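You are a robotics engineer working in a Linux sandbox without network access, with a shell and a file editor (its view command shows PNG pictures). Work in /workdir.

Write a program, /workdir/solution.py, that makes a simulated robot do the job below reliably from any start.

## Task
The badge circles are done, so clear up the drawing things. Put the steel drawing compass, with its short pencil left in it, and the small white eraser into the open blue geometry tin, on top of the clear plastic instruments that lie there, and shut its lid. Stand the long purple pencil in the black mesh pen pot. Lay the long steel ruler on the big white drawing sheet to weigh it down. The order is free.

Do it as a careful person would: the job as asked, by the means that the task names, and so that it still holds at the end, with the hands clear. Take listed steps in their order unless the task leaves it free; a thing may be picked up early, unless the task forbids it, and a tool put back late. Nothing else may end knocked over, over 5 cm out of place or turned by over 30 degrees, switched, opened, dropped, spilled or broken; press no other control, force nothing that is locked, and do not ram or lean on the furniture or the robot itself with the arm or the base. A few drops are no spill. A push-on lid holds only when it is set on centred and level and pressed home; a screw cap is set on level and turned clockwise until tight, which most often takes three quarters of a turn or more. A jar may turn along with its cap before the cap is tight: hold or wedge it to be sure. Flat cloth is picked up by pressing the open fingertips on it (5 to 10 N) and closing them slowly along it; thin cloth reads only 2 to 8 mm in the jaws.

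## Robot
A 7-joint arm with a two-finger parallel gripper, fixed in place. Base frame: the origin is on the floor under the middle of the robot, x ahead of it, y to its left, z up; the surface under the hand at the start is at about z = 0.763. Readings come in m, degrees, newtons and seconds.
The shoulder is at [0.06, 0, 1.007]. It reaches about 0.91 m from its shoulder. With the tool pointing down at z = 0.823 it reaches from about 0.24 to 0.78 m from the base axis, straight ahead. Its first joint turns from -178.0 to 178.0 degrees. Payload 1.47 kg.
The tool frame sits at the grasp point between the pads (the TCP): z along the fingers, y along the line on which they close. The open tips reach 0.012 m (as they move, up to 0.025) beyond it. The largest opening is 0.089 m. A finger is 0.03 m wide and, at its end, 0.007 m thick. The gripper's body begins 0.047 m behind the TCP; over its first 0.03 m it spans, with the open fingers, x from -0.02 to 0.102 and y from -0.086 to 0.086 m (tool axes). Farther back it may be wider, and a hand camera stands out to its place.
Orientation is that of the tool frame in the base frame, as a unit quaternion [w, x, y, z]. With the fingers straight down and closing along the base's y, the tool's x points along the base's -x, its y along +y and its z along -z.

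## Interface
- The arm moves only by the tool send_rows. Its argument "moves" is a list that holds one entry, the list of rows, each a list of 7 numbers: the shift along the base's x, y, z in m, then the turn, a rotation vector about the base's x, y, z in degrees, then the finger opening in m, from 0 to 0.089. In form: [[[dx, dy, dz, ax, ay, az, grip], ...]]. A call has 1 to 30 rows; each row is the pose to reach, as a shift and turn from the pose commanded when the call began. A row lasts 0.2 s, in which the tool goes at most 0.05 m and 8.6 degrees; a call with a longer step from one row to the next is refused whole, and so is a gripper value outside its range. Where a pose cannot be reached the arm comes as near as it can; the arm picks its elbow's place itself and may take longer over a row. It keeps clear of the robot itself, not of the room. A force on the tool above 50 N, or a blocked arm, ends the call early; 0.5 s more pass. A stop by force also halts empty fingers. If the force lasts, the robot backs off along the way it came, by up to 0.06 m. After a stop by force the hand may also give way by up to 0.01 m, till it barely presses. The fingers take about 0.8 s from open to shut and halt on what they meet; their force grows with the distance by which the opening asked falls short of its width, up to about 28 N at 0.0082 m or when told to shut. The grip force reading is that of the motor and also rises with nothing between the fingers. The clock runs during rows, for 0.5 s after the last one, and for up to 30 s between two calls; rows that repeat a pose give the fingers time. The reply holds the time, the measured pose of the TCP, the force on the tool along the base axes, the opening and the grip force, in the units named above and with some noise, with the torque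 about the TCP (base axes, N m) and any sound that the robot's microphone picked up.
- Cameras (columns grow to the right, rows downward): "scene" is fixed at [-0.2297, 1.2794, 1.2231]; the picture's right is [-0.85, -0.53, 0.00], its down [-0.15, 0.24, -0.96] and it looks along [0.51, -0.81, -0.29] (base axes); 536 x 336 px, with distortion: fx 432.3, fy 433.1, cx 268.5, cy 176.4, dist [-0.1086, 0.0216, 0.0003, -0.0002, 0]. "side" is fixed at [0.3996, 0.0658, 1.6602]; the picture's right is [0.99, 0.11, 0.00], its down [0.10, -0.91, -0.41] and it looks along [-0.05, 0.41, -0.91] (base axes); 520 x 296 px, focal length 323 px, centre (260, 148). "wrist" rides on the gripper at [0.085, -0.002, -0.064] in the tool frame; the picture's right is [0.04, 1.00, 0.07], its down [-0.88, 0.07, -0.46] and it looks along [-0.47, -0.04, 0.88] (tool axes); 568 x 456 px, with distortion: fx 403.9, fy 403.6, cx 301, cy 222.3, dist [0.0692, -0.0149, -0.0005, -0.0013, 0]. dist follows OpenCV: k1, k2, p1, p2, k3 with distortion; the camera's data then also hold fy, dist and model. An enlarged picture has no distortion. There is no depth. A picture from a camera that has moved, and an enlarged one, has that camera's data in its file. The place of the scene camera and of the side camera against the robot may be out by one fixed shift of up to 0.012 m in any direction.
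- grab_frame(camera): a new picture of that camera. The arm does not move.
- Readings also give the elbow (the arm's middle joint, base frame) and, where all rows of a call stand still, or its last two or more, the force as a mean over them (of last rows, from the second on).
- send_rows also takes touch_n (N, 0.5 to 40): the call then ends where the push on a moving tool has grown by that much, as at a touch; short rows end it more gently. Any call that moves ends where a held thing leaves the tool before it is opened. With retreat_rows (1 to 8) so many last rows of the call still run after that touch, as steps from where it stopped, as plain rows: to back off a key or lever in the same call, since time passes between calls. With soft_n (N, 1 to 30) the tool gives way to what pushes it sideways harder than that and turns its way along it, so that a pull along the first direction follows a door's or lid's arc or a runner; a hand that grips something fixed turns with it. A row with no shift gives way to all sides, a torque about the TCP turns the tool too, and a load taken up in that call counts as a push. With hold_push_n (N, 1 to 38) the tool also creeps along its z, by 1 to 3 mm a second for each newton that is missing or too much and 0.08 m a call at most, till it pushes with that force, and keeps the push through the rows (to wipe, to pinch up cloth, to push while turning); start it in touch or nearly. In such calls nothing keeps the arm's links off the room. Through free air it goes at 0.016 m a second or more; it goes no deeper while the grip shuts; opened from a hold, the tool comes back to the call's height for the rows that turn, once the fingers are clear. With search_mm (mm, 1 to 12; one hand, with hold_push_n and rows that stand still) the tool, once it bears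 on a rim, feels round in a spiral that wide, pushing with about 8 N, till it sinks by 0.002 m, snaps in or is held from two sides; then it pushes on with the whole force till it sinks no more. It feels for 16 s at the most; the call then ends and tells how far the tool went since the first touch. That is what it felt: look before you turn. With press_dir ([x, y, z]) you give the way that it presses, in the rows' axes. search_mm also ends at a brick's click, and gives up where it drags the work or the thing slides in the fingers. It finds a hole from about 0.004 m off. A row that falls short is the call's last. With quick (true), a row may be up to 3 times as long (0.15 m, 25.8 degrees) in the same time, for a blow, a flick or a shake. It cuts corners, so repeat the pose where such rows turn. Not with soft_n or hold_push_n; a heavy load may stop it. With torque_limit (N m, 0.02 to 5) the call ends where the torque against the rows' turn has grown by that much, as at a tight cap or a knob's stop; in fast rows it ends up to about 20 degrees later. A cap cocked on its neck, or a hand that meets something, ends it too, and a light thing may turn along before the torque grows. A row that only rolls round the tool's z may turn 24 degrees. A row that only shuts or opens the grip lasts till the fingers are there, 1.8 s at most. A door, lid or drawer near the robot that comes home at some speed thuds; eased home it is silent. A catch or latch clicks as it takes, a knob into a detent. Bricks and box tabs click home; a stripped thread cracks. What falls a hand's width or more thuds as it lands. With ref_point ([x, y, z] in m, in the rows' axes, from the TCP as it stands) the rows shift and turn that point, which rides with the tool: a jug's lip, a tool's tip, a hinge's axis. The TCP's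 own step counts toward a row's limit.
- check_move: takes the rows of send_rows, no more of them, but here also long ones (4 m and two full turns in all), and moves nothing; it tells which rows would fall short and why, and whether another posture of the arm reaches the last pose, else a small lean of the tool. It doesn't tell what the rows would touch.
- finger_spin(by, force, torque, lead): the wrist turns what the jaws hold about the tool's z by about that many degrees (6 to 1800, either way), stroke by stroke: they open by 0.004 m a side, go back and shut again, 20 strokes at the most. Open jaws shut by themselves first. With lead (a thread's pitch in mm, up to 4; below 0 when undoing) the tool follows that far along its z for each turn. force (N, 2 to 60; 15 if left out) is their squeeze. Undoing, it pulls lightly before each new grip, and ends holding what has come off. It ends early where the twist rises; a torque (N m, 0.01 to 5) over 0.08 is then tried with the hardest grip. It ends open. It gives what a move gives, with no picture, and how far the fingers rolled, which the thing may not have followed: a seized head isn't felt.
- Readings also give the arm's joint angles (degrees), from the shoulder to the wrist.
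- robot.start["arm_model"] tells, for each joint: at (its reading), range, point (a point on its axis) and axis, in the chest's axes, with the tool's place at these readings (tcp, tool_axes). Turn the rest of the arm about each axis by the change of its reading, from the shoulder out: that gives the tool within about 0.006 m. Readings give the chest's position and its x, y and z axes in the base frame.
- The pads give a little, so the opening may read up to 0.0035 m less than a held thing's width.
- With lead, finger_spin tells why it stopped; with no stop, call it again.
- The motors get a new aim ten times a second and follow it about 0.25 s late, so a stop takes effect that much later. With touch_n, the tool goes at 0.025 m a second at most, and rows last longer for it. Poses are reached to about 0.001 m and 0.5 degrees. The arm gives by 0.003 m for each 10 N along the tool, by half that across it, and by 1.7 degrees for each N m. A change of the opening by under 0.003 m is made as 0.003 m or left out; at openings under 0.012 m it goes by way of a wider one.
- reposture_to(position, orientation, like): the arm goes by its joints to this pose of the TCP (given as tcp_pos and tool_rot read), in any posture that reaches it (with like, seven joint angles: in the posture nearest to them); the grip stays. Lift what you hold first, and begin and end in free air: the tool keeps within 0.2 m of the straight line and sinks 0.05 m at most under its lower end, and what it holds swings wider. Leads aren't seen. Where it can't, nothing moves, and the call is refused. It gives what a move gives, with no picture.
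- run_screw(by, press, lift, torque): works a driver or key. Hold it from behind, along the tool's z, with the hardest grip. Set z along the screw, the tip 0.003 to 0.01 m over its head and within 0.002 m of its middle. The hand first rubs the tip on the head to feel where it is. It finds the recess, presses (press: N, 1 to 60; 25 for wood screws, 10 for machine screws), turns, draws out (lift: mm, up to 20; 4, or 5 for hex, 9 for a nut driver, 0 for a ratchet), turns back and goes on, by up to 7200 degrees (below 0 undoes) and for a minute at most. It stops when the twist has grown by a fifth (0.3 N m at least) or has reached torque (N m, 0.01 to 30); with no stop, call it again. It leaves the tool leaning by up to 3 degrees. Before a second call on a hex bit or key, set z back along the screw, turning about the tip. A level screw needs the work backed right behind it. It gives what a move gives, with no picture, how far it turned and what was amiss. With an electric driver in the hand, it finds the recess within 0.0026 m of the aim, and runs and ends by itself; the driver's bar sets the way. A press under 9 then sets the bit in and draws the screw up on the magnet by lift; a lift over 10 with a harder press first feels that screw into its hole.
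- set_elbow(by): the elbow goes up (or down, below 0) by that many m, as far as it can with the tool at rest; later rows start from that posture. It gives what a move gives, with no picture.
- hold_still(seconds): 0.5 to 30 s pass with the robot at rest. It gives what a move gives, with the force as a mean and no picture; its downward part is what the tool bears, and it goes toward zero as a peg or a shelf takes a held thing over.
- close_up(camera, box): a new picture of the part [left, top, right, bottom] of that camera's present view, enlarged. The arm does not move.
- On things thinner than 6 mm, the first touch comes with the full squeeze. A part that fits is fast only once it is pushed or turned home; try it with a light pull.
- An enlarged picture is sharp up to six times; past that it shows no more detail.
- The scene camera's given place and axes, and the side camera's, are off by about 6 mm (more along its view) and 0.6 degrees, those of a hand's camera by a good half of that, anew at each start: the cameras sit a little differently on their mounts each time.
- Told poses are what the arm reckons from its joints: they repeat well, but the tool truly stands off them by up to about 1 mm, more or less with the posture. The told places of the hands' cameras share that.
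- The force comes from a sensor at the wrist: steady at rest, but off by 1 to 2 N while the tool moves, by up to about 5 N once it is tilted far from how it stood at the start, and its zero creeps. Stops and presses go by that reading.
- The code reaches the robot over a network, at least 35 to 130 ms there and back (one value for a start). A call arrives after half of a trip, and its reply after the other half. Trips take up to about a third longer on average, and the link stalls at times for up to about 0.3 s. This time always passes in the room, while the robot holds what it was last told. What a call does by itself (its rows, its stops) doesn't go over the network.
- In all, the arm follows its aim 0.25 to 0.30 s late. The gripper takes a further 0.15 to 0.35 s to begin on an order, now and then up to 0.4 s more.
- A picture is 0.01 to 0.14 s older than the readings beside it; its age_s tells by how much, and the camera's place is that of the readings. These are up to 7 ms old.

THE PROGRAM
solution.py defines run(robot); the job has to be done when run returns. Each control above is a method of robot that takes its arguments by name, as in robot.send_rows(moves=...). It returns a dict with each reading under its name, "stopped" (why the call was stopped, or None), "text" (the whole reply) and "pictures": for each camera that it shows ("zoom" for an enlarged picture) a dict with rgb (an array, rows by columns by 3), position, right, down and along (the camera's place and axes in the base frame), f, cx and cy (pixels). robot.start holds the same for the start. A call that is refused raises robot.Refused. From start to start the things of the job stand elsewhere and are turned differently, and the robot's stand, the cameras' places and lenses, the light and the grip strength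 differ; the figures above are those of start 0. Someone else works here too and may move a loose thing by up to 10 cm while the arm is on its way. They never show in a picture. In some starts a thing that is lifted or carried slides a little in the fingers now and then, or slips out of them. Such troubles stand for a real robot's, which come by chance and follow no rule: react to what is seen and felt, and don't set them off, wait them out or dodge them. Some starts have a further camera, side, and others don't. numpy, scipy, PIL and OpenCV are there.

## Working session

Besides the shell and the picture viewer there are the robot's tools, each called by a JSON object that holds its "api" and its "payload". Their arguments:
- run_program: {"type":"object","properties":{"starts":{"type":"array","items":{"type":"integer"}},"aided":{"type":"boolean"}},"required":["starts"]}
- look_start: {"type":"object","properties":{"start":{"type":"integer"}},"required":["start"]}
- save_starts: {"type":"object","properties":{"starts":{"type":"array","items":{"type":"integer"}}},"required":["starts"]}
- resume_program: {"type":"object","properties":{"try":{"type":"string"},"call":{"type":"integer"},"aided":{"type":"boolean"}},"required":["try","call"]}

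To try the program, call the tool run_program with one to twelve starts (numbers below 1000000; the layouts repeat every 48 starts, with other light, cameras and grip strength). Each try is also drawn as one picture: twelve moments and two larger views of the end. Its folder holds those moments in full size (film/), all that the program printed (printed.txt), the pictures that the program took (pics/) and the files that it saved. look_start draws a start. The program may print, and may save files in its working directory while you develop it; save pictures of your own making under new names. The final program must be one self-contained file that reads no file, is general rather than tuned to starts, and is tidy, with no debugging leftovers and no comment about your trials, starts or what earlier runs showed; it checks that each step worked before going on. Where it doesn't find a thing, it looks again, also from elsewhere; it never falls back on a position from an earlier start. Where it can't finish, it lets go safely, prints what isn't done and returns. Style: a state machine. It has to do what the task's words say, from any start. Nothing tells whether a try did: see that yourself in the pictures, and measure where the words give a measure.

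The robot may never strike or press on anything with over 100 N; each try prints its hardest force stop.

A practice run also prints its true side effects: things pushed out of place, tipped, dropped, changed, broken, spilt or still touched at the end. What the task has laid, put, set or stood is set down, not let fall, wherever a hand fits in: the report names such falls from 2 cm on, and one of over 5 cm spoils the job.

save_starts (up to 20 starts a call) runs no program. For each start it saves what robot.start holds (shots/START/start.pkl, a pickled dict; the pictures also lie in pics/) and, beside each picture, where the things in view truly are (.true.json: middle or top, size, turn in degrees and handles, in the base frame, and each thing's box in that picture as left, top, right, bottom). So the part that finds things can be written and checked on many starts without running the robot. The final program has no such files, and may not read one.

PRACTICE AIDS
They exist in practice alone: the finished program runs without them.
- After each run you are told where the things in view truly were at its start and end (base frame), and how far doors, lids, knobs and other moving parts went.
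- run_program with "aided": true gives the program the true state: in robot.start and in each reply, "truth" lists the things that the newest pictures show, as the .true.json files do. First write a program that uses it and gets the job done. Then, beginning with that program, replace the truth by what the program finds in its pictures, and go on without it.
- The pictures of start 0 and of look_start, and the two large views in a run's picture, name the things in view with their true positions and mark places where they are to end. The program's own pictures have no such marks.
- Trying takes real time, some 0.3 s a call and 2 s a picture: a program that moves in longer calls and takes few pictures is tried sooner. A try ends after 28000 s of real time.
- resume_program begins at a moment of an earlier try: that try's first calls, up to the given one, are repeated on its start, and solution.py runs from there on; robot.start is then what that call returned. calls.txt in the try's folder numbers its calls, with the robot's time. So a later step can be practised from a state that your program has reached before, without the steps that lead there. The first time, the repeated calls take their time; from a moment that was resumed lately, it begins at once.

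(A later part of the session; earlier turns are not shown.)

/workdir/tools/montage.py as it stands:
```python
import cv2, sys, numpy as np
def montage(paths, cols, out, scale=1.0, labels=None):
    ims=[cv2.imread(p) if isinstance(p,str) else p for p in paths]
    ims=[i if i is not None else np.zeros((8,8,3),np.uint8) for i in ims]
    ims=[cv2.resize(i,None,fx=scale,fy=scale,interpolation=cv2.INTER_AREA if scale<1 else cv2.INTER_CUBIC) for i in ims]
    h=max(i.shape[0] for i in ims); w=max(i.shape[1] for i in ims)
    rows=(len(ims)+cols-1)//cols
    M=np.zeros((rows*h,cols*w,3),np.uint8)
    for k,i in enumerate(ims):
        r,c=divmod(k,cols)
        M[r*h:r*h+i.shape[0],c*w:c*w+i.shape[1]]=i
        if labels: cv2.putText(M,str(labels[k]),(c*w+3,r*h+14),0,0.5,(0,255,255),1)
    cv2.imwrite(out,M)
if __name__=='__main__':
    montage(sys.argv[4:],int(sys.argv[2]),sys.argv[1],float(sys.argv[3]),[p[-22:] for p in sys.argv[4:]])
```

{"api": "run_program", "payload": {"starts": [259,260,261,262,263,264,265,266,267,268,269,270], "aided": true}}

```text
start 259: the program ran to its end; ended at 430 s after 227 calls; force stops 0; side effects: none; picture: runs/047_start259/film.png
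truly, at the start (base frame, m): drawing compass middle [0.567, 0.472, 0.77], turned -46.0 degrees; geometry tin inside top [0.526, 0.259, 0.767], turned 139.0 degrees; eraser middle [0.767, 0.332, 0.771], turned 115.0 degrees; geometry tin lid middle [0.49, 0.218, 0.834], turned to 100.0 degrees (shut 0.0, open 115.0); long pencil middle [0.358, 0.42, 0.768], turned -58.0 degrees; pen pot top [0.257, 0.528, 0.769], turned 29.0 degrees; steel ruler middle [0.208, 0.43, 0.765], turned 145.0 degrees; drawing sheet middle [0.42, 0.673, 0.765], its own corners [[0.242, 0.712, 0.765], [0.443, 0.493, 0.765], [0.597, 0.635, 0.765], [0.397, 0.854, 0.765]], 100% lying open; pen pot middle [0.257, 0.528, 0.814], turned 29.0 degrees; set square middle [0.485, 0.294, 0.768], turned 139.0 degrees; geometry tin middle [0.526, 0.259, 0.776], turned 139.0 degrees; compass head middle [0.527, 0.466, 0.77], turned to 11.8 degrees (shut 0.0, open 48.0); protractor middle [0.555, 0.234, 0.768], turned 141.0 degrees; compass needle leg middle [0.558, 0.491, 0.768], turned to 23.6 degrees (shut 6.0, open 90.0); short pencil middle [0.585, 0.471, 0.77], turned 29.0 degrees; compass clamp nut middle [0.603, 0.471, 0.771], turned to 0.0 degrees (shut 0.0, open 180.0)
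truly, at the end (base frame, m): drawing compass middle [0.514, 0.271, 0.774], turned -113.0 degrees; geometry tin inside top [0.527, 0.261, 0.767], turned 139.0 degrees; eraser middle [0.576, 0.222, 0.774], turned 50.0 degrees; geometry tin lid middle [0.529, 0.263, 0.788], turned to -0.0 degrees (shut 0.0, open 115.0); long pencil middle [0.245, 0.537, 0.839], turned 140.0 degrees; pen pot top [0.256, 0.528, 0.769], turned 29.0 degrees; steel ruler middle [0.405, 0.695, 0.766], turned 165.0 degrees; drawing sheet middle [0.419, 0.676, 0.765], its own corners [[0.242, 0.716, 0.765], [0.441, 0.496, 0.765], [0.597, 0.637, 0.765], [0.397, 0.857, 0.765]], 100% lying open; pen pot middle [0.256, 0.528, 0.814], turned 29.0 degrees
truly, parts that move: geometry tin lid turns from 0 (shut) to 115 (open) degrees: 100 at the start, -0 to 109.9 on the way, -0 at the end; compass head turns from 0 (shut) to 48 (open) degrees: 11.8 at the start, 11.8 to 11.8 on the way, 11.8 at the end; compass needle leg turns from 6 (shut) to 90 (open) degrees: 23.6 at the start, 23.6 to 23.6 on the way, 23.6 at the end; compass clamp nut turns from 0 (shut) to 180 (open) degrees: 0 at the start, 0 to 0 on the way, 0 at the end; stapler arm turns from 0 (shut) to 6 (open) degrees: -0 at the start, -0 to -0 on the way, -0 at the end; glue stick knob turns from 0 (shut) to 180 (open) degrees: -0 at the start, -0 to -0 on the way, -0 at the end
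[213 lay_ruler] ruler: the arm was stopped in row 6: the held thing left the tool; the commanded pose is now the measured one
[222 flatten_ruler] ruler: the hand cannot pass over it

start 260: the program ran to its end; ended at 416 s after 237 calls; force stops 0; side effects: none; picture: runs/047_start260/film.png
truly, at the start (base frame, m): drawing compass middle [0.58, 0.4, 0.769], turned -62.0 degrees; geometry tin inside top [0.531, 0.182, 0.766], turned 137.0 degrees; eraser middle [0.777, 0.293, 0.77], turned 173.0 degrees; geometry tin lid middle [0.491, 0.14, 0.832], turned to 103.9 degrees (shut 0.0, open 115.0); long pencil middle [0.422, 0.338, 0.767], turned 26.0 degrees; pen pot top [0.226, 0.397, 0.768], turned -42.0 degrees; steel ruler middle [0.415, 0.151, 0.764], turned 143.0 degrees; drawing sheet middle [0.435, 0.609, 0.764], its own corners [[0.259, 0.653, 0.764], [0.453, 0.428, 0.764], [0.612, 0.565, 0.764], [0.418, 0.79, 0.764]], 100% lying open; pen pot middle [0.226, 0.397, 0.813], turned -42.0 degrees; compass head middle [0.541, 0.406, 0.769], turned to 11.8 degrees (shut 0.0, open 48.0); set square middle [0.493, 0.219, 0.766], turned 137.0 degrees; compass needle leg middle [0.577, 0.421, 0.767], turned to 23.6 degrees (shut 6.0, open 90.0); geometry tin middle [0.531, 0.182, 0.775], turned 137.0 degrees; short pencil middle [0.597, 0.394, 0.769], turned 13.0 degrees; compass clamp nut middle [0.615, 0.389, 0.77], turned to 0.0 degrees (shut 0.0, open 180.0); left table drawer middle [0.306, 0.481, 0.669], slid to 0.0 (shut 0.0, open 0.3)
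truly, at the end (base frame, m): drawing compass middle [0.518, 0.193, 0.772], turned -116.0 degrees; geometry tin inside top [0.532, 0.182, 0.766], turned 137.0 degrees; eraser middle [0.579, 0.141, 0.773], turned -133.0 degrees; geometry tin lid middle [0.534, 0.185, 0.786], turned to -0.0 degrees (shut 0.0, open 115.0); long pencil middle [0.218, 0.405, 0.834], turned -42.0 degrees; pen pot top [0.226, 0.397, 0.768], turned -42.0 degrees; steel ruler middle [0.441, 0.618, 0.765], turned 157.0 degrees; drawing sheet middle [0.435, 0.609, 0.764], its own corners [[0.259, 0.653, 0.764], [0.452, 0.428, 0.764], [0.612, 0.565, 0.764], [0.418, 0.79, 0.764]], 100% lying open; pen pot middle [0.226, 0.397, 0.813], turned -42.0 degrees
truly, parts that move: geometry tin lid turns from 0 (shut) to 115 (open) degrees: 103.9 at the start, -0 to 110.1 on the way, -0 at the end; compass head turns from 0 (shut) to 48 (open) degrees: 11.8 at the start, 11.8 to 11.8 on the way, 11.8 at the end; compass needle leg turns from 6 (shut) to 90 (open) degrees: 23.6 at the start, 23.6 to 23.6 on the way, 23.6 at the end; compass clamp nut turns from 0 (shut) to 180 (open) degrees: 0 at the start, 0 to 0 on the way, 0 at the end; left table drawer slides from 0 (shut) to 300 (open) mm: 0 at the start, 0 to 0 on the way, 0 at the end; right table drawer slides from 0 (shut) to 300 (open) mm: 0 at the start, 0 to 0 on the way, 0 at the end; glue stick knob turns from 0 (shut) to 180 (open) degrees: -0 at the start, -0 to -0 on the way, -0 at the end; stapler arm turns from 0 (shut) to 6 (open) degrees: -0 at the start, -0 to -0 on the way, -0 at the end

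start 261: the program ran to its end; ended at 490 s after 285 calls; force stops 0; side effects: none; picture: runs/047_start261/film.png
truly, at the start (base frame, m): drawing compass middle [0.53, 0.429, 0.763], turned -63.0 degrees; geometry tin inside top [0.492, 0.199, 0.76], turned 154.0 degrees; eraser middle [0.634, 0.322, 0.764], turned 176.0 degrees; geometry tin lid middle [0.471, 0.156, 0.828], turned to 92.3 degrees (shut 0.0, open 115.0); long pencil middle [0.335, 0.329, 0.761], turned -102.0 degrees; pen pot top [0.063, 0.554, 0.762], turned 85.0 degrees; steel ruler middle [0.233, 0.254, 0.758], turned -47.0 degrees; drawing sheet middle [0.367, 0.61, 0.758], its own corners [[0.189, 0.646, 0.758], [0.393, 0.43, 0.758], [0.545, 0.575, 0.758], [0.341, 0.79, 0.758]], 100% lying open; geometry tin middle [0.492, 0.199, 0.769], turned 154.0 degrees; protractor middle [0.527, 0.182, 0.761], turned 156.0 degrees; set square middle [0.445, 0.223, 0.761], turned 154.0 degrees; large paper disc middle [0.749, 0.139, 0.758], its own corners [[0.709, 0.139, 0.758], [0.749, 0.1, 0.758], [0.788, 0.139, 0.758], [0.749, 0.18, 0.758]], 100% lying open; short pencil middle [0.547, 0.423, 0.763], turned 12.0 degrees; compass head middle [0.491, 0.436, 0.763], turned to 11.8 degrees (shut 0.0, open 48.0); right table drawer middle [0.682, 0.038, 0.663], slid to 0.0 (shut 0.0, open 0.3)
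truly, at the end (base frame, m): drawing compass middle [0.475, 0.205, 0.767], turned -98.0 degrees; geometry tin inside top [0.493, 0.2, 0.76], turned 154.0 degrees; eraser middle [0.55, 0.173, 0.767], turned -117.0 degrees; geometry tin lid middle [0.494, 0.202, 0.781], turned to -0.0 degrees (shut 0.0, open 115.0); long pencil middle [0.041, 0.563, 0.839], turned 161.0 degrees; pen pot top [0.063, 0.554, 0.762], turned 85.0 degrees; steel ruler middle [0.371, 0.622, 0.759], turned -20.0 degrees; drawing sheet middle [0.367, 0.611, 0.758], its own corners [[0.189, 0.645, 0.758], [0.395, 0.431, 0.758], [0.546, 0.576, 0.758], [0.34, 0.79, 0.758]], 100% lying open; pen pot middle [0.063, 0.554, 0.807], turned 85.0 degrees
truly, parts that move: geometry tin lid turns from 0 (shut) to 115 (open) degrees: 92.3 at the start, -0 to 110.4 on the way, -0 at the end; compass head turns from 0 (shut) to 48 (open) degrees: 11.8 at the start, 11.8 to 11.8 on the way, 11.8 at the end; right table drawer slides from 0 (shut) to 300 (open) mm: 0 at the start, 0 to 0 on the way, 0 at the end; compass needle leg turns from 6 (shut) to 90 (open) degrees: 23.6 at the start, 23.6 to 23.6 on the way, 23.6 at the end; compass clamp nut turns from 0 (shut) to 180 (open) degrees: 0 at the start, 0 to 0 on the way, 0 at the end; glue stick knob turns from 0 (shut) to 180 (open) degrees: -0 at the start, -0 to -0 on the way, -0 at the end; left table drawer slides from 0 (shut) to 300 (open) mm: 0 at the start, 0 to 0 on the way, 0 at the end
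[192 slide_ruler] ruler: the ruler is no longer where it was

start 262: the program ran to its end; ended at 462 s after 262 calls; force stops 0; side effects: none; picture: runs/047_start262/film.png
truly, at the start (base frame, m): drawing compass middle [0.519, 0.507, 0.766], turned -58.0 degrees; geometry tin inside top [0.55, 0.222, 0.763], turned 126.0 degrees; eraser middle [0.729, 0.37, 0.767], turned 46.0 degrees; geometry tin lid middle [0.497, 0.184, 0.827], turned to 112.6 degrees (shut 0.0, open 115.0); long pencil middle [0.337, 0.398, 0.765], turned -98.0 degrees; pen pot top [0.029, 0.539, 0.765], turned 47.0 degrees; steel ruler middle [0.268, 0.311, 0.761], turned -38.0 degrees; drawing sheet middle [0.356, 0.691, 0.761], its own corners [[0.175, 0.709, 0.761], [0.399, 0.514, 0.761], [0.537, 0.673, 0.761], [0.313, 0.867, 0.761]], 100% lying open; pen pot middle [0.029, 0.539, 0.81], turned 47.0 degrees
truly, at the end (base frame, m): drawing compass middle [0.539, 0.235, 0.77], turned -125.0 degrees; geometry tin inside top [0.55, 0.222, 0.763], turned 126.0 degrees; eraser middle [0.589, 0.173, 0.77], turned 36.0 degrees; geometry tin lid middle [0.553, 0.224, 0.784], turned to -0.0 degrees (shut 0.0, open 115.0); long pencil middle [0.014, 0.541, 0.835], turned 160.0 degrees; pen pot top [0.029, 0.539, 0.765], turned 47.0 degrees; steel ruler middle [0.368, 0.694, 0.762], turned -67.0 degrees; drawing sheet middle [0.355, 0.69, 0.762], its own corners [[0.174, 0.707, 0.761], [0.4, 0.514, 0.763], [0.536, 0.673, 0.761], [0.311, 0.866, 0.761]], 100% lying open; pen pot middle [0.029, 0.539, 0.81], turned 47.0 degrees
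truly, parts that move: geometry tin lid turns from 0 (shut) to 115 (open) degrees: 112.6 at the start, -0 to 112.7 on the way, -0 at the end; left table drawer slides from 0 (shut) to 300 (open) mm: 0 at the start, 0 to 0 on the way, 0 at the end; compass head turns from 0 (shut) to 48 (open) degrees: 11.8 at the start, 11.8 to 11.8 on the way, 11.8 at the end; compass needle leg turns from 6 (shut) to 90 (open) degrees: 23.6 at the start, 23.6 to 23.6 on the way, 23.6 at the end; compass clamp nut turns from 0 (shut) to 180 (open) degrees: 0 at the start, 0 to 0 on the way, 0 at the end; right table drawer slides from 0 (shut) to 300 (open) mm: 0 at the start, 0 to 0 on the way, 0 at the end; stapler arm turns from 0 (shut) to 6 (open) degrees: -0 at the start, -0 to -0 on the way, -0 at the end

start 263: the program ran to its end; ended at 421 s after 225 calls; force stops 0; side effects: none; picture: runs/047_start263/film.png
truly, at the start (base frame, m): drawing compass middle [0.656, 0.408, 0.77], turned -68.0 degrees; geometry tin inside top [0.532, 0.207, 0.766], turned 107.0 degrees; eraser middle [0.764, 0.188, 0.771], turned 71.0 degrees; geometry tin lid middle [0.48, 0.191, 0.834], turned to 100.0 degrees (shut 0.0, open 115.0); long pencil middle [0.428, 0.32, 0.768], turned -111.0 degrees; pen pot top [0.351, 0.479, 0.769], turned -37.0 degrees; steel ruler middle [0.333, 0.263, 0.765], turned -55.0 degrees; drawing sheet middle [0.527, 0.596, 0.765], its own corners [[0.353, 0.648, 0.765], [0.536, 0.414, 0.765], [0.701, 0.543, 0.765], [0.518, 0.777, 0.765]], 100% lying open; pen pot middle [0.351, 0.479, 0.814], turned -37.0 degrees
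truly, at the end (base frame, m): geometry tin inside top [0.533, 0.207, 0.766], turned 107.0 degrees; eraser middle [0.515, 0.268, 0.774], turned 17.0 degrees; geometry tin lid middle [0.535, 0.208, 0.787], turned to -0.0 degrees (shut 0.0, open 115.0); long pencil middle [0.343, 0.491, 0.838], turned 128.0 degrees; pen pot top [0.351, 0.479, 0.769], turned -37.0 degrees; steel ruler middle [0.543, 0.597, 0.765], turned -78.0 degrees; drawing sheet middle [0.527, 0.596, 0.765], its own corners [[0.353, 0.65, 0.765], [0.535, 0.415, 0.765], [0.701, 0.543, 0.765], [0.519, 0.778, 0.765]], 100% lying open; pen pot middle [0.351, 0.479, 0.814], turned -37.0 degrees; set square middle [0.517, 0.258, 0.767], turned 107.0 degrees
truly, parts that move: geometry tin lid turns from 0 (shut) to 115 (open) degrees: 100 at the start, -0 to 110.4 on the way, -0 at the end; compass head turns from 0 (shut) to 48 (open) degrees: 11.8 at the start, 11.8 to 11.8 on the way, 11.8 at the end; compass needle leg turns from 6 (shut) to 90 (open) degrees: 23.6 at the start, 23.6 to 23.6 on the way, 23.6 at the end; compass clamp nut turns from 0 (shut) to 180 (open) degrees: 0 at the start, 0 to 0 on the way, 0 at the end

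start 264: the program ran to its end; ended at 392 s after 215 calls; force stops 0; side effects: none; picture: runs/047_start264/film.png
truly, at the start (base frame, m): drawing compass middle [0.51, 0.492, 0.771], turned -28.0 degrees; geometry tin inside top [0.468, 0.174, 0.767], turned 81.0 degrees; eraser middle [0.603, 0.293, 0.771], turned 0.0 degrees; geometry tin lid middle [0.405, 0.184, 0.832], turned to 111.1 degrees (shut 0.0, open 115.0); long pencil middle [0.343, 0.341, 0.769], turned -28.0 degrees; pen pot top [-0.014, 0.648, 0.769], turned 50.0 degrees; steel ruler middle [0.078, 0.485, 0.766], turned -35.0 degrees; drawing sheet middle [0.342, 0.687, 0.765], its own corners [[0.162, 0.714, 0.765], [0.377, 0.509, 0.765], [0.522, 0.66, 0.765], [0.307, 0.865, 0.765]], 100% lying open; pen pot middle [-0.014, 0.648, 0.814], turned 50.0 degrees
truly, at the end (base frame, m): geometry tin inside top [0.468, 0.174, 0.767], turned 81.0 degrees; eraser middle [0.48, 0.237, 0.774], turned -9.0 degrees; geometry tin lid middle [0.471, 0.174, 0.788], turned to -0.0 degrees (shut 0.0, open 115.0); long pencil middle [-0.026, 0.65, 0.836], turned -13.0 degrees; pen pot top [-0.014, 0.648, 0.769], turned 50.0 degrees; steel ruler middle [0.351, 0.692, 0.766], turned -71.0 degrees; drawing sheet middle [0.341, 0.687, 0.765], its own corners [[0.162, 0.715, 0.765], [0.375, 0.508, 0.765], [0.521, 0.659, 0.765], [0.308, 0.866, 0.765]], 100% lying open; pen pot middle [-0.014, 0.648, 0.814], turned 50.0 degrees
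truly, parts that move: geometry tin lid turns from 0 (shut) to 115 (open) degrees: 111.1 at the start, -0 to 111.1 on the way, -0 at the end; right table drawer slides from 0 (shut) to 300 (open) mm: 0 at the start, 0 to 0 on the way, 0 at the end; compass head turns from 0 (shut) to 48 (open) degrees: 11.8 at the start, 11.8 to 11.8 on the way, 11.8 at the end; compass needle leg turns from 6 (shut) to 90 (open) degrees: 23.6 at the start, 23.6 to 23.6 on the way, 23.6 at the end; compass clamp nut turns from 0 (shut) to 180 (open) degrees: 0 at the start, 0 to 0 on the way, 0 at the end; left table drawer slides from 0 (shut) to 300 (open) mm: 0 at the start, 0 to 0 on the way, 0 at the end

start 265: the program ran to its end; ended at 397 s after 226 calls; force stops 0; side effects: none; picture: runs/047_start265/film.png
truly, at the start (base frame, m): drawing compass middle [0.591, 0.425, 0.759], turned -30.0 degrees; geometry tin inside top [0.519, 0.257, 0.756], turned 119.0 degrees; eraser middle [0.771, 0.265, 0.76], turned 97.0 degrees; geometry tin lid middle [0.461, 0.225, 0.819], turned to 114.1 degrees (shut 0.0, open 115.0); long pencil middle [0.381, 0.342, 0.757], turned 58.0 degrees; pen pot top [0.19, 0.526, 0.758], turned 91.0 degrees; steel ruler middle [0.232, 0.362, 0.754], turned 129.0 degrees; drawing sheet middle [0.445, 0.632, 0.754], its own corners [[0.268, 0.675, 0.754], [0.464, 0.451, 0.754], [0.622, 0.59, 0.754], [0.426, 0.813, 0.754]], 100% lying open; protractor middle [0.538, 0.223, 0.757], turned 121.0 degrees; geometry tin middle [0.519, 0.257, 0.765], turned 119.0 degrees; set square middle [0.494, 0.303, 0.757], turned 119.0 degrees; compass head middle [0.554, 0.409, 0.759], turned to 11.8 degrees (shut 0.0, open 48.0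); large paper disc middle [0.807, 0.146, 0.754], its own corners [[0.767, 0.148, 0.754], [0.806, 0.107, 0.754], [0.847, 0.145, 0.754], [0.809, 0.187, 0.754]], 100% lying open
truly, at the end (base frame, m): drawing compass middle [0.535, 0.247, 0.763], turned 47.0 degrees; geometry tin inside top [0.52, 0.257, 0.756], turned 119.0 degrees; eraser middle [0.491, 0.314, 0.763], turned -152.0 degrees; geometry tin lid middle [0.522, 0.259, 0.777], turned to -0.0 degrees (shut 0.0, open 115.0); long pencil middle [0.179, 0.531, 0.825], turned -29.0 degrees; pen pot top [0.19, 0.526, 0.758], turned 91.0 degrees; steel ruler middle [0.455, 0.634, 0.755], turned 104.0 degrees; drawing sheet middle [0.446, 0.632, 0.754], its own corners [[0.269, 0.673, 0.754], [0.467, 0.451, 0.754], [0.624, 0.591, 0.754], [0.426, 0.813, 0.754]], 100% lying open; pen pot middle [0.19, 0.526, 0.803], turned 91.0 degrees; set square middle [0.494, 0.303, 0.757], turned 119.0 degrees
truly, parts that move: geometry tin lid turns from 0 (shut) to 115 (open) degrees: 114.1 at the start, -0 to 114.2 on the way, -0 at the end; compass head turns from 0 (shut) to 48 (open) degrees: 11.8 at the start, 11.8 to 11.8 on the way, 11.8 at the end; compass needle leg turns from 6 (shut) to 90 (open) degrees: 23.6 at the start, 23.6 to 23.6 on the way, 23.6 at the end; compass clamp nut turns from 0 (shut) to 180 (open) degrees: 0 at the start, 0 to 0 on the way, 0 at the end; glue stick knob turns from 0 (shut) to 180 (open) degrees: -0 at the start, -0 to -0 on the way, -0 at the end; left table drawer slides from 0 (shut) to 300 (open) mm: 0 at the start, 0 to 0 on the way, 0 at the end

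start 266: the program ran to its end; ended at 419 s after 238 calls; force stops 0; side effects: none; picture: runs/047_start266/film.png
truly, at the start (base frame, m): drawing compass middle [0.597, 0.419, 0.757], turned -27.0 degrees; geometry tin inside top [0.479, 0.159, 0.753], turned 143.0 degrees; eraser middle [0.745, 0.262, 0.758], turned 95.0 degrees; geometry tin lid middle [0.449, 0.119, 0.822], turned to 93.4 degrees (shut 0.0, open 115.0); long pencil middle [0.365, 0.339, 0.755], turned 11.0 degrees; pen pot top [0.128, 0.577, 0.756], turned -49.0 degrees; steel ruler middle [0.158, 0.373, 0.752], turned 139.0 degrees; drawing sheet middle [0.438, 0.617, 0.752], its own corners [[0.261, 0.656, 0.752], [0.461, 0.436, 0.752], [0.616, 0.578, 0.752], [0.416, 0.797, 0.752]], 100% lying open; protractor middle [0.51, 0.135, 0.754], turned 145.0 degrees; geometry tin middle [0.479, 0.159, 0.763], turned 143.0 degrees; set square middle [0.437, 0.191, 0.754], turned 143.0 degrees; large paper disc middle [0.811, 0.139, 0.752], its own corners [[0.771, 0.139, 0.752], [0.81, 0.099, 0.752], [0.851, 0.138, 0.752], [0.812, 0.179, 0.752]], 100% lying open; right table drawer middle [0.743, 0.038, 0.657], slid to 0.0 (shut 0.0, open 0.3); compass head middle [0.561, 0.401, 0.757], turned to 11.8 degrees (shut 0.0, open 48.0); medium paper disc middle [0.87, 0.07, 0.752], its own corners [[0.841, 0.061, 0.752], [0.879, 0.042, 0.752], [0.898, 0.08, 0.752], [0.86, 0.099, 0.752]], 100% lying open; short pencil middle [0.614, 0.424, 0.757], turned 49.0 degrees
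truly, at the end (base frame, m): geometry tin inside top [0.48, 0.159, 0.753], turned 143.0 degrees; eraser middle [0.531, 0.123, 0.761], turned 53.0 degrees; geometry tin lid middle [0.482, 0.161, 0.774], turned to -0.0 degrees (shut 0.0, open 115.0); long pencil middle [0.116, 0.581, 0.823], turned -22.0 degrees; pen pot top [0.128, 0.577, 0.756], turned -49.0 degrees; steel ruler middle [0.452, 0.62, 0.752], turned 107.0 degrees; drawing sheet middle [0.438, 0.617, 0.752], its own corners [[0.26, 0.656, 0.752], [0.461, 0.436, 0.752], [0.616, 0.578, 0.752], [0.416, 0.797, 0.752]], 100% lying open; pen pot middle [0.128, 0.577, 0.801], turned -49.0 degrees
truly, parts that move: geometry tin lid turns from 0 (shut) to 115 (open) degrees: 93.4 at the start, -0 to 109.9 on the way, -0 at the end; right table drawer slides from 0 (shut) to 300 (open) mm: 0 at the start, 0 to 0 on the way, 0 at the end; compass head turns from 0 (shut) to 48 (open) degrees: 11.8 at the start, 11.8 to 11.8 on the way, 11.8 at the end; compass needle leg turns from 6 (shut) to 90 (open) degrees: 23.6 at the start, 23.6 to 23.6 on the way, 23.6 at the end; compass clamp nut turns from 0 (shut) to 180 (open) degrees: 0 at the start, 0 to 0 on the way, 0 at the end; left table drawer slides from 0 (shut) to 300 (open) mm: 0 at the start, 0 to 0 on the way, 0 at the end; glue stick knob turns from 0 (shut) to 180 (open) degrees: -0 at the start, -0 to -0 on the way, -0 at the end; stapler arm turns from 0 (shut) to 6 (open) degrees: -0 at the start, -0 to -0 on the way, -0 at the end

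start 267: the program ran to its end; ended at 562 s after 322 calls; force stops 0; side effects: none; picture: runs/047_start267/film.png
truly, at the start (base frame, m): drawing compass middle [0.456, 0.475, 0.761], turned -45.0 degrees; geometry tin inside top [0.465, 0.194, 0.757], turned 104.0 degrees; eraser middle [0.608, 0.264, 0.761], turned -172.0 degrees; geometry tin lid middle [0.417, 0.182, 0.825], turned to 92.8 degrees (shut 0.0, open 115.0); long pencil middle [0.313, 0.366, 0.759], turned -178.0 degrees; pen pot top [0.166, 0.477, 0.759], turned -87.0 degrees; steel ruler middle [0.217, 0.28, 0.756], turned -37.0 degrees; drawing sheet middle [0.281, 0.658, 0.755], its own corners [[0.1, 0.675, 0.755], [0.326, 0.482, 0.755], [0.462, 0.642, 0.755], [0.236, 0.835, 0.755]], 100% lying open; pen pot middle [0.166, 0.477, 0.804], turned -87.0 degrees; compass head middle [0.417, 0.469, 0.761], turned to 11.8 degrees (shut 0.0, open 48.0); compass needle leg middle [0.447, 0.494, 0.759], turned to 23.6 degrees (shut 6.0, open 90.0); short pencil middle [0.474, 0.474, 0.761], turned 31.0 degrees; set square middle [0.452, 0.245, 0.758], turned 104.0 degrees; compass clamp nut middle [0.493, 0.475, 0.761], turned to 0.0 degrees (shut 0.0, open 180.0); geometry tin middle [0.465, 0.194, 0.766], turned 104.0 degrees
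truly, at the end (base frame, m): drawing compass middle [0.478, 0.18, 0.764], turned 31.0 degrees; geometry tin inside top [0.465, 0.194, 0.757], turned 104.0 degrees; eraser middle [0.452, 0.256, 0.764], turned -166.0 degrees; geometry tin lid middle [0.468, 0.195, 0.778], turned to -0.0 degrees (shut 0.0, open 115.0); long pencil middle [0.146, 0.491, 0.836], turned 148.0 degrees; pen pot top [0.166, 0.477, 0.759], turned -87.0 degrees; steel ruler middle [0.293, 0.66, 0.756], turned -67.0 degrees; drawing sheet middle [0.281, 0.659, 0.755], its own corners [[0.1, 0.677, 0.755], [0.325, 0.482, 0.755], [0.462, 0.641, 0.755], [0.237, 0.835, 0.755]], 100% lying open; pen pot middle [0.166, 0.477, 0.804], turned -87.0 degrees
truly, parts that move: geometry tin lid turns from 0 (shut) to 115 (open) degrees: 92.8 at the start, -0 to 109.8 on the way, -0 at the end; compass head turns from 0 (shut) to 48 (open) degrees: 11.8 at the start, 11.8 to 11.8 on the way, 11.8 at the end; compass needle leg turns from 6 (shut) to 90 (open) degrees: 23.6 at the start, 23.6 to 23.6 on the way, 23.6 at the end; compass clamp nut turns from 0 (shut) to 180 (open) degrees: 0 at the start, 0 to 0 on the way, 0 at the end; left table drawer slides from 0 (shut) to 300 (open) mm: 0 at the start, 0 to 0 on the way, 0 at the end
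[232 slide_ruler] ruler: the ruler is no longer where it was

start 268: the program ran to its end; ended at 418 s after 234 calls; force stops 0; side effects: none; picture: runs/047_start268/film.png
truly, at the start (base frame, m): drawing compass middle [0.449, 0.536, 0.758], turned -42.0 degrees; geometry tin inside top [0.391, 0.318, 0.754], turned 128.0 degrees; eraser middle [0.496, 0.377, 0.758], turned 165.0 degrees; geometry tin lid middle [0.352, 0.288, 0.822], turned to 93.4 degrees (shut 0.0, open 115.0); long pencil middle [0.275, 0.437, 0.756], turned 43.0 degrees; pen pot top [0.089, 0.61, 0.756], turned 61.0 degrees; steel ruler middle [0.128, 0.373, 0.753], turned -37.0 degrees; drawing sheet middle [0.267, 0.694, 0.753], its own corners [[0.086, 0.707, 0.753], [0.315, 0.519, 0.753], [0.448, 0.681, 0.753], [0.219, 0.869, 0.753]], 100% lying open; protractor middle [0.414, 0.287, 0.755], turned 130.0 degrees; geometry tin middle [0.391, 0.318, 0.763], turned 128.0 degrees; set square middle [0.358, 0.36, 0.755], turned 128.0 degrees; compass head middle [0.41, 0.528, 0.758], turned to 11.8 degrees (shut 0.0, open 48.0); short pencil middle [0.467, 0.536, 0.758], turned 34.0 degrees; large paper disc middle [0.703, 0.273, 0.753], its own corners [[0.664, 0.268, 0.753], [0.708, 0.234, 0.753], [0.743, 0.278, 0.753], [0.698, 0.313, 0.753]], 100% lying open; compass needle leg middle [0.438, 0.555, 0.756], turned to 23.6 degrees (shut 6.0, open 90.0); medium paper disc middle [0.771, 0.214, 0.753], its own corners [[0.745, 0.2, 0.753], [0.785, 0.187, 0.753], [0.798, 0.227, 0.753], [0.758, 0.241, 0.753]], 100% lying open
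truly, at the end (base frame, m): drawing compass middle [0.409, 0.31, 0.761], turned 55.0 degrees; geometry tin inside top [0.391, 0.318, 0.754], turned 127.0 degrees; eraser middle [0.355, 0.37, 0.762], turned -142.0 degrees; geometry tin lid middle [0.393, 0.32, 0.775], turned to -0.0 degrees (shut 0.0, open 115.0); long pencil middle [0.079, 0.618, 0.824], turned -25.0 degrees; pen pot top [0.089, 0.61, 0.756], turned 61.0 degrees; steel ruler middle [0.28, 0.697, 0.753], turned -66.0 degrees; drawing sheet middle [0.268, 0.694, 0.753], its own corners [[0.086, 0.707, 0.753], [0.316, 0.519, 0.753], [0.449, 0.682, 0.753], [0.219, 0.869, 0.753]], 100% lying open; pen pot middle [0.089, 0.61, 0.801], turned 61.0 degrees
truly, parts that move: geometry tin lid turns from 0 (shut) to 115 (open) degrees: 93.4 at the start, -0 to 110.5 on the way, -0 at the end; compass head turns from 0 (shut) to 48 (open) degrees: 11.8 at the start, 11.8 to 11.8 on the way, 11.8 at the end; compass needle leg turns from 6 (shut) to 90 (open) degrees: 23.6 at the start, 23.6 to 23.6 on the way, 23.6 at the end; compass clamp nut turns from 0 (shut) to 180 (open) degrees: 0 at the start, 0 to 0 on the way, 0 at the end

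start 269: the program ran to its end; ended at 406 s after 236 calls; force stops 0; side effects: none; picture: runs/047_start269/film.png
truly, at the start (base frame, m): drawing compass middle [0.528, 0.419, 0.771], turned -54.0 degrees; geometry tin inside top [0.537, 0.142, 0.768], turned 121.0 degrees; eraser middle [0.641, 0.176, 0.772], turned -103.0 degrees; geometry tin lid middle [0.486, 0.111, 0.834], turned to 105.4 degrees (shut 0.0, open 115.0); long pencil middle [0.355, 0.36, 0.77], turned 78.0 degrees; pen pot top [0.113, 0.642, 0.77], turned 56.0 degrees; steel ruler middle [0.151, 0.348, 0.766], turned 134.0 degrees; drawing sheet middle [0.391, 0.611, 0.766], its own corners [[0.215, 0.659, 0.766], [0.404, 0.43, 0.766], [0.566, 0.564, 0.766], [0.377, 0.793, 0.766]], 100% lying open; geometry tin middle [0.537, 0.142, 0.777], turned 121.0 degrees; protractor middle [0.557, 0.108, 0.769], turned 123.0 degrees; set square middle [0.509, 0.187, 0.769], turned 121.0 degrees
truly, at the end (base frame, m): geometry tin inside top [0.538, 0.142, 0.768], turned 121.0 degrees; eraser middle [0.572, 0.089, 0.775], turned -149.0 degrees; geometry tin lid middle [0.54, 0.144, 0.789], turned to -0.0 degrees (shut 0.0, open 115.0); long pencil middle [0.103, 0.649, 0.837], turned -29.0 degrees; pen pot top [0.113, 0.642, 0.77], turned 56.0 degrees; steel ruler middle [0.406, 0.614, 0.767], turned 102.0 degrees; drawing sheet middle [0.391, 0.611, 0.766], its own corners [[0.215, 0.659, 0.766], [0.404, 0.43, 0.766], [0.566, 0.564, 0.766], [0.377, 0.793, 0.766]], 100% lying open; pen pot middle [0.113, 0.642, 0.815], turned 56.0 degrees
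truly, parts that move: geometry tin lid turns from 0 (shut) to 115 (open) degrees: 105.4 at the start, -0 to 110.1 on the way, -0 at the end; right table drawer slides from 0 (shut) to 300 (open) mm: 0 at the start, 0 to 0 on the way, 0 at the end; compass head turns from 0 (shut) to 48 (open) degrees: 11.8 at the start, 11.8 to 11.8 on the way, 11.8 at the end; compass clamp nut turns from 0 (shut) to 180 (open) degrees: 0 at the start, 0 to 0 on the way, 0 at the end; compass needle leg turns from 6 (shut) to 90 (open) degrees: 23.6 at the start, 23.6 to 23.6 on the way, 23.6 at the end; left table drawer slides from 0 (shut) to 300 (open) mm: 0 at the start, 0 to 0 on the way, 0 at the end

start 270: the program ran to its end; ended at 1861 s after 6216 calls; force stops 0; side effects: none; picture: runs/047_start270/film.png
truly, at the start (base frame, m): drawing compass middle [0.727, -0.002, 0.767], turned -83.0 degrees; geometry tin inside top [0.528, -0.131, 0.764], turned 102.0 degrees; eraser middle [0.705, -0.154, 0.768], turned 139.0 degrees; geometry tin lid middle [0.471, -0.143, 0.83], turned to 103.9 degrees (shut 0.0, open 115.0); long pencil middle [0.546, 0.101, 0.765], turned 132.0 degrees; pen pot top [0.401, 0.365, 0.766], turned -86.0 degrees; steel ruler middle [0.429, -0.089, 0.762], turned -74.0 degrees; drawing sheet middle [0.729, 0.251, 0.762], its own corners [[0.62, 0.396, 0.762], [0.628, 0.099, 0.762], [0.838, 0.105, 0.762], [0.83, 0.402, 0.762]], 100% lying open; set square middle [0.517, -0.079, 0.764], turned 102.0 degrees; geometry tin middle [0.528, -0.131, 0.773], turned 102.0 degrees; protractor middle [0.536, -0.169, 0.764], turned 104.0 degrees; pen pot middle [0.401, 0.365, 0.811], turned -86.0 degrees; compass head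 middle [0.692, 0.017, 0.767], turned to 11.8 degrees (shut 0.0, open 48.0)
truly, at the end (base frame, m): drawing compass middle [0.523, -0.116, 0.77], turned -150.0 degrees; geometry tin inside top [0.528, -0.131, 0.764], turned 102.0 degrees; eraser middle [0.544, -0.192, 0.771], turned -168.0 degrees; geometry tin lid middle [0.531, -0.131, 0.784], turned to -0.0 degrees (shut 0.0, open 115.0); long pencil middle [0.39, 0.386, 0.843], turned 117.0 degrees; pen pot top [0.401, 0.365, 0.766], turned -86.0 degrees; steel ruler middle [0.629, 0.289, 0.762], turned -97.0 degrees; drawing sheet middle [0.729, 0.251, 0.762], its own corners [[0.621, 0.397, 0.762], [0.627, 0.1, 0.762], [0.837, 0.105, 0.762], [0.831, 0.402, 0.762]], 100% lying open; pen pot middle [0.401, 0.365, 0.811], turned -86.0 degrees; left table drawer middle [0.548, 0.233, 0.667], slid to 0.0 (shut 0.0, open 0.3); paper offcut middle [0.666, 0.53, 0.762], its own corners [[0.638, 0.557, 0.762], [0.673, 0.491, 0.762], [0.694, 0.502, 0.762], [0.659, 0.569, 0.762]], 100% lying open
truly, parts that move: geometry tin lid turns from 0 (shut) to 115 (open) degrees: 103.9 at the start, -0 to 110.4 on the way, -0 at the end; compass head turns from 0 (shut) to 48 (open) degrees: 11.8 at the start, 11.8 to 11.8 on the way, 11.8 at the end; right table drawer slides from 0 (shut) to 300 (open) mm: 0 at the start, 0 to 0 on the way, 0 at the end; compass needle leg turns from 6 (shut) to 90 (open) degrees: 23.6 at the start, 23.6 to 23.6 on the way, 23.6 at the end; compass clamp nut turns from 0 (shut) to 180 (open) degrees: 0 at the start, 0 to 0 on the way, 0 at the end; left table drawer slides from 0 (shut) to 300 (open) mm: 0 at the start, 0 to 0 on the way, 0 at the end
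[209 lay_ruler] ruler: the arm was stopped in row 5: the held thing left the tool; the commanded pose is now the measured one
[643 slide_ruler] ruler: the hand cannot lead it to the edge
[1072 slide_ruler] ruler: the hand cannot lead it to the edge
[1499 slide_ruler] ruler: the hand cannot lead it to the edge
[1928 slide_ruler] ruler: the hand cannot lead it to the edge
[2356 slide_ruler] ruler: the hand cannot lead it to the edge
[2785 slide_ruler] ruler: the hand cannot lead it to the edge
[3214 slide_ruler] ruler: the hand cannot lead it to the edge
[3643 slide_ruler] ruler: the hand cannot lead it to the edge
[4072 slide_ruler] ruler: the hand cannot lead it to the edge
[4498 slide_ruler] ruler: the hand cannot lead it to the edge
[4927 slide_ruler] ruler: the hand cannot lead it to the edge
[5356 slide_ruler] ruler: the hand cannot lead it to the edge
[5785 slide_ruler] ruler: the hand cannot lead it to the edge
[6214 slide_ruler] ruler: the hand cannot lead it to the edge
[6216 withdraw] Not done: the ruler is not on the drawing sheet.
```

```bash
cd /workdir && grep -n '^ROUNDS' src/e_job.py; grep -n 'cos(80)' src/d_desk.py; python3 tools/rv.py 047_start270 218 222 226; grep -v '   \. \|unreachable' runs/047_start270/log.txt | sed -n '/^\[209 /,/^\[643 /p' | cut -c1-150; sed -n '/^\[205 /,/^\[210 /p' runs/047_start270/log.txt | cut -c1-220
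```

```text
5:ROUNDS = 16             # times that a chore is taken up before it is left undone
[209 409s] PRINT ruler: the arm was stopped in row 5: the held thing left the tool; the commanded pose is now the measured one
[209 409s] STATE recover ruler
[211 411s] STATE choose ruler
[211 411s] STATE look_at_sheet ruler
[215 420s]  seek look_at_sheet sheet at [0.7282 0.2511] yaw 91 err 0.8mm -0d score 0.81 seen 1.00
[221 429s] STATE size_up_ruler ruler
[224 433s]  seek size_up_ruler ruler at [0.6278 0.2894] yaw 83 err 1.3mm -0d score 0.59 seen 1.00
[227 436s]  seek size_up_ruler ruler at [0.628  0.2895] yaw 83 err 1.1mm -0d score 0.50 seen 1.00
[227 436s] STATE slide_ruler ruler
[643 465s] PRINT ruler: the hand cannot lead it to the edge
```

View /workdir/tmp/m.png

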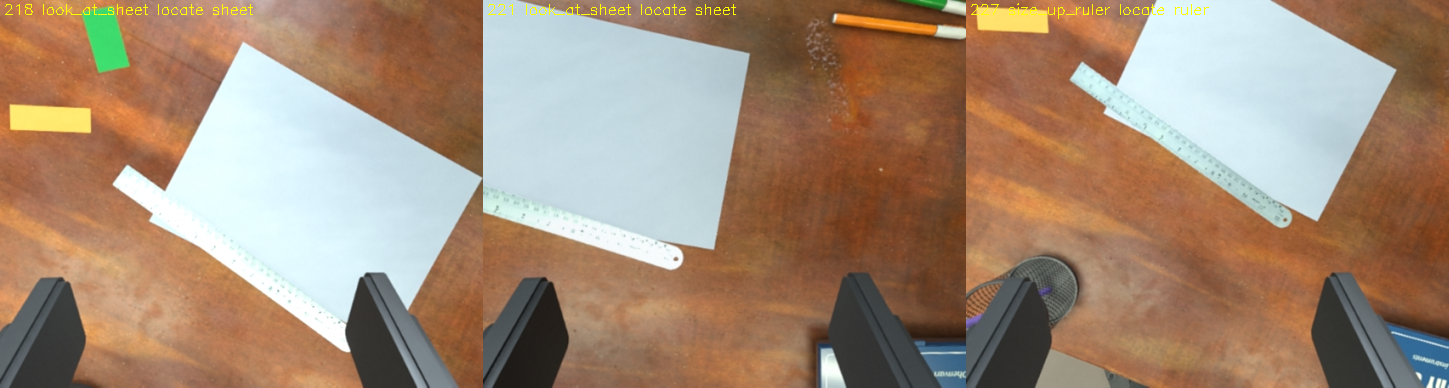

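```bash
cd /workdir && cat tools/pl.py; cat tools/mc.py; sed -n '/^\[227 /,/^\[643 /p' runs/047_start270/log.txt | grep unreach | cut -c12-150 | sed 's/^[^u]*//; s/[0-9.]\+/N/g' | sort | uniq -c
```

```text
"""replay the slide planner: pl.py RUN CALL (the look at the ruler that ends the sweep)"""
from rv import *
class FakeArm:
    pose=Pose(np.array([.2,.3,1.]),np.eye(3))
    def reaches(s,*p): return True
def desk_of(V,n):
    i=min(range(len(V)),key=lambda i:abs(V[i]['n']-n)); d=Desk(FakeArm()); d.optics=V[0]['O']
    d.overview=[mk(v) for v in V[i-4:i]]; d.view=mk(V[i]); d.edge=desk_edge([mk(v) for v in V[2:6]],d.z)
    d.places={k:Place(*p,THINGS[k].shapes[0] if k in THINGS else None) for k,p in V[i]['known'].items()}
    return d
if __name__=='__main__':
    d=desk_of(load_run(sys.argv[1]),int(sys.argv[2])); ruler=d.places['ruler']; room=Room(d.overview,d.edge,ruler)
    for k,p in d.places.items(): print(k,d.edge.local(p.at),p.yaw-d.edge.yaw)
    im=cv2.cvtColor(np.clip(room.gaps/0.05*150+60*(room.gaps>0),0,210).astype(np.uint8),cv2.COLOR_GRAY2BGR)
    px=lambda p: tuple(int(x) for x in ((p-room.grid[0,0])[:2]/room.STEP))
    cv2.line(im,px(d.edge.world([0,-.7,0])),px(d.edge.world([0,.7,0])),(0,0,0))
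    way=next(useful_slides(d,ruler))
    print([(*np.round(d.edge.local(p.at)[:2]*1000).astype(int).tolist(),round(p.yaw-d.edge.yaw)) for p in way])
    for point,leg in legs(d,way):
        print(ruler.local(point)[0].round(3),len(leg),[round(wrap(bearing(p.axes[:,0])-d.edge.yaw)) for p in presses(point,ruler.yaw) if d.is_clear(walk(p,leg,d.edge.along),0)])
    for p,c in [(p,(255,150,0)) for p in way]+[(way[0],(0,160,0)),(way[-1],(0,0,255))]: cv2.line(im,px(p.world([-.159,0,0])),px(p.world([.159,0,0])),c,2)
    montage([cv2.resize(im[::-1].copy(),(456,456)),np.ascontiguousarray(d.view.rgb[:,56:512,::-1])],2,'/workdir/tmp/m.png',1.4)
"""Monte Carlo of the slide planner on known layouts: mc.py N move_radius"""
import sys,os; os.environ['OMP_NUM_THREADS']='1'; os.environ['OPENBLAS_NUM_THREADS']='1'
sys.path.insert(0,'/workdir/tools')
import rv
from rv import *
cv2.setNumThreads(1)
from multiprocessing import Pool
T=pickle.load(open('/workdir/tmp/table.pkl','rb'))
CUR={}
def gap(d,p): return np.minimum.reduce([d.off_tin(p),d.off_sheet(p),distance(p,d.places['pot'].at)-POT_RADIUS])
def fake(self,views,edge,ruler=None):
    self.grid=desk_grid(edge.at,0.75,self.STEP); self.gaps=np.maximum(gap(CUR['d'],self.grid)-0.002,0)
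Room.__init__=fake
class FakeArm:
    def reaches(s,*poses):
        for p in poses:
            if p.axes[2,2]>-0.7:
                w=p.world([0,0,-0.25])
                if distance(w,SHOULDER)<0.165: return False
            elif not 0.22<distance(p.world([0,0,-.25]),SHOULDER)<0.73: return False
        return True
def one(a):
    s,seed,R=a; e=T[s]; rng=np.random.default_rng(seed); d=CUR['d']=Desk.__new__(Desk); d.arm=FakeArm(); d.optics=Optics(); d.optics.desk_z=e['z']; d.lid=0; d.scooped_at=[]; d.overview=[]
    d.edge=Place(UP*e['z']+heading(e['edge'][1])*e['edge'][0],e['edge'][1]); d.places={k:Place(*e[k],THINGS[k].shapes[0]) for k in('tin','pot','sheet','ruler')}
    pot=d.places['pot'].at; d.places["pencil's top"]=Place(pot+0.04*heading(azimuth(pot)+70+rng.normal()*15),0)
    r=d.places['ruler']
    for _ in range(200 if R else 0):
        m=Place(r.at+heading(rng.uniform(0,360))*rng.uniform(0.04,R),r.yaw+rng.uniform(-8,8),RULER)
        if gap(d,m.body()).min()>0.002 and d.edge.local(m.at)[0]>0.02: r=m; break
    trace=[]
    for n in range(8):
        trace.append((*np.round(d.edge.local(r.at)[:2]*1000).astype(int).tolist(),round(r.yaw-d.edge.yaw)%180))
        if Scoop(d.edge,r).is_possible(d): return s,seed,n,trace,d.edge.local(pot)[:2]
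        for press,leg in ((press,leg) for sl in useful_slides(d,r) for point,leg in legs(d,sl) for press in presses(point,r.yaw)):
            P=walk(press,leg,d.edge.along)
            if d.is_clear(P,0) and d.arm.reaches(*P): break
        else: return s,seed,99,trace,d.edge.local(pot)[:2]
        g=min(gap(d,p.body()).min() for p in leg)
        if g<-0.004: trace.append(f'bump{g*1000:.0f}')
        r=Place(leg[-1].at+flat(rng.normal(size=2))*0.002,leg[-1].yaw+rng.normal()*1.5,RULER)
    return s,seed,50,trace,d.edge.local(pot)[:2]
if __name__=='__main__':
    res=Pool(2).map(one,[(s,s*100+i,float(sys.argv[2])) for s in T for i in range(int(sys.argv[1]))],4)
    print(sorted(Counter(x[2] for x in res).items()),'bumps',sum('bump' in str(x[3]) for x in res))
    for x in sorted(res,key=lambda x:-x[2]-1.5*('bump' in str(x[3])))[:12]: print(*x)
      1 unreachable would fall short: row N (row N: joint N at its end (N is at the shoulder); short by N m and N degrees; another postur
      1 unreachable would fall short: row N (row N: the arm is stretched; short by N m and N degrees; another posture of the arm reaches th
      1 unreachable would fall short: row N (row N: the arm would meet the robot's body; short by N m and N degrees; another posture of t
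      1 unreachable would fall short: row N (row N: the arm would meet the robot's body; short by N m and N degrees; another posture of th
      1 unreachable would fall short: row N (row N: the arm would meet the robot's body; short by N m and N degrees; another posture of the
      3 unreachable would fall short: row N, N (row N: joint N at its end (N is at the shoulder); short by N m and N degrees; another post
      1 unreachable would fall short: row N, N (row N: joint N, N, N at its end (N is at the shoulder); short by N m and N degrees; another
      7 unreachable would fall short: row N, N (row N: the arm is stretched; short by N m and N degrees; another posture of the arm reache
      2 unreachable would fall short: row N, N (row N: the arm would meet the robot's body; short by N m and N degrees; another posture o
      1 unreachable would fall short: row N, N, N (row N: joint N at its end (N is at the shoulder); short by N m and N degrees; another 
      2 unreachable would fall short: row N, N, N (row N: the arm is stretched; short by N m and N degrees; another posture of the arm re
      2 unreachable would fall short: row N, N, N (row N: the arm is stretched; short by N m and N degrees; another posture of the arm rea
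     15 unreachable would fall short: row N, N, N (row N: the arm is stretched; short by N m and N degrees; no clear posture reaches the 
      1 unreachable would fall short: row N, N, N (row N: the arm is stretched; short by N m and N degrees; no clear posture reaches the l
     15 unreachable would fall short: row N, N, N (row N: the arm would meet the robot's body; short by N m and N degrees; another postur
      5 unreachable would fall short: row N, N, N (row N: the arm would meet the robot's body; short by N m and N degrees; another posture
```

```bash
cd /workdir/tools && python3 rv.py 047_start270 | tr '(' '\n' | sed -n 38,52p | tr '\n' ' '; python3 pl.py 047_start270 245
```

```text
191, 'look_at_sheet', 'locate sheet'),  194, 'size_up_ruler', 'locate ruler'),  198, 'pick_ruler', 'confirm ruler'),  215, 'look_at_sheet', 'locate sheet'),  218, 'look_at_sheet', 'locate sheet'),  221, 'look_at_sheet', 'locate sheet'),  224, 'size_up_ruler', 'locate ruler'),  227, 'size_up_ruler', 'locate ruler'),  230, 'slide_ruler', None),  233, 'slide_ruler', None),  237, 'slide_ruler', None),  241, 'slide_ruler', None),  245, 'slide_ruler', None),  647, 'look_at_sheet', 'locate sheet'),  650, 'look_at_sheet', 'locate sheet'),  tin [ 0.167 -0.16   0.   ] 98.90373834700284
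pot [0.066 0.342 0.   ] -0.8626289028767307
compass [ 0.168 -0.102  0.   ] 277.7118888411129
eraser [ 0.179 -0.221  0.   ] 7.71067415075189
pencil [0.066 0.342 0.   ] -3.3198895905732946
pencil's top [0.051 0.379 0.098] -3.1325861698880715
sheet [0.388 0.211 0.   ] 87.92780749634372
ruler [0.29  0.255 0.   ] 79.50684887696428
[(290, 255, 80), (292, 250, 80), (282, 240, 80), (272, 230, 80), (272, 220, 80), (272, 210, 80), (272, 200, 80), (262, 190, 80), (252, 180, 80), (242, 170, 80), (232, 170, 80), (222, 170, 80), (212, 170, 80), (202, 170, 80), (202, 170, 60), (192, 170, 60), (182, 170, 60), (172, 170, 60), (162, 170, 60), (162, 170, 45), (152, 170, 45), (142, 170, 45), (132, 170, 45), (122, 170, 45), (112, 170, 45), (102, 170, 45), (92, 170, 45), (82, 170, 45), (72, 170, 45), (62, 170, 45), (52, 170, 45), (42, 170, 45), (32, 180, 45)]
```

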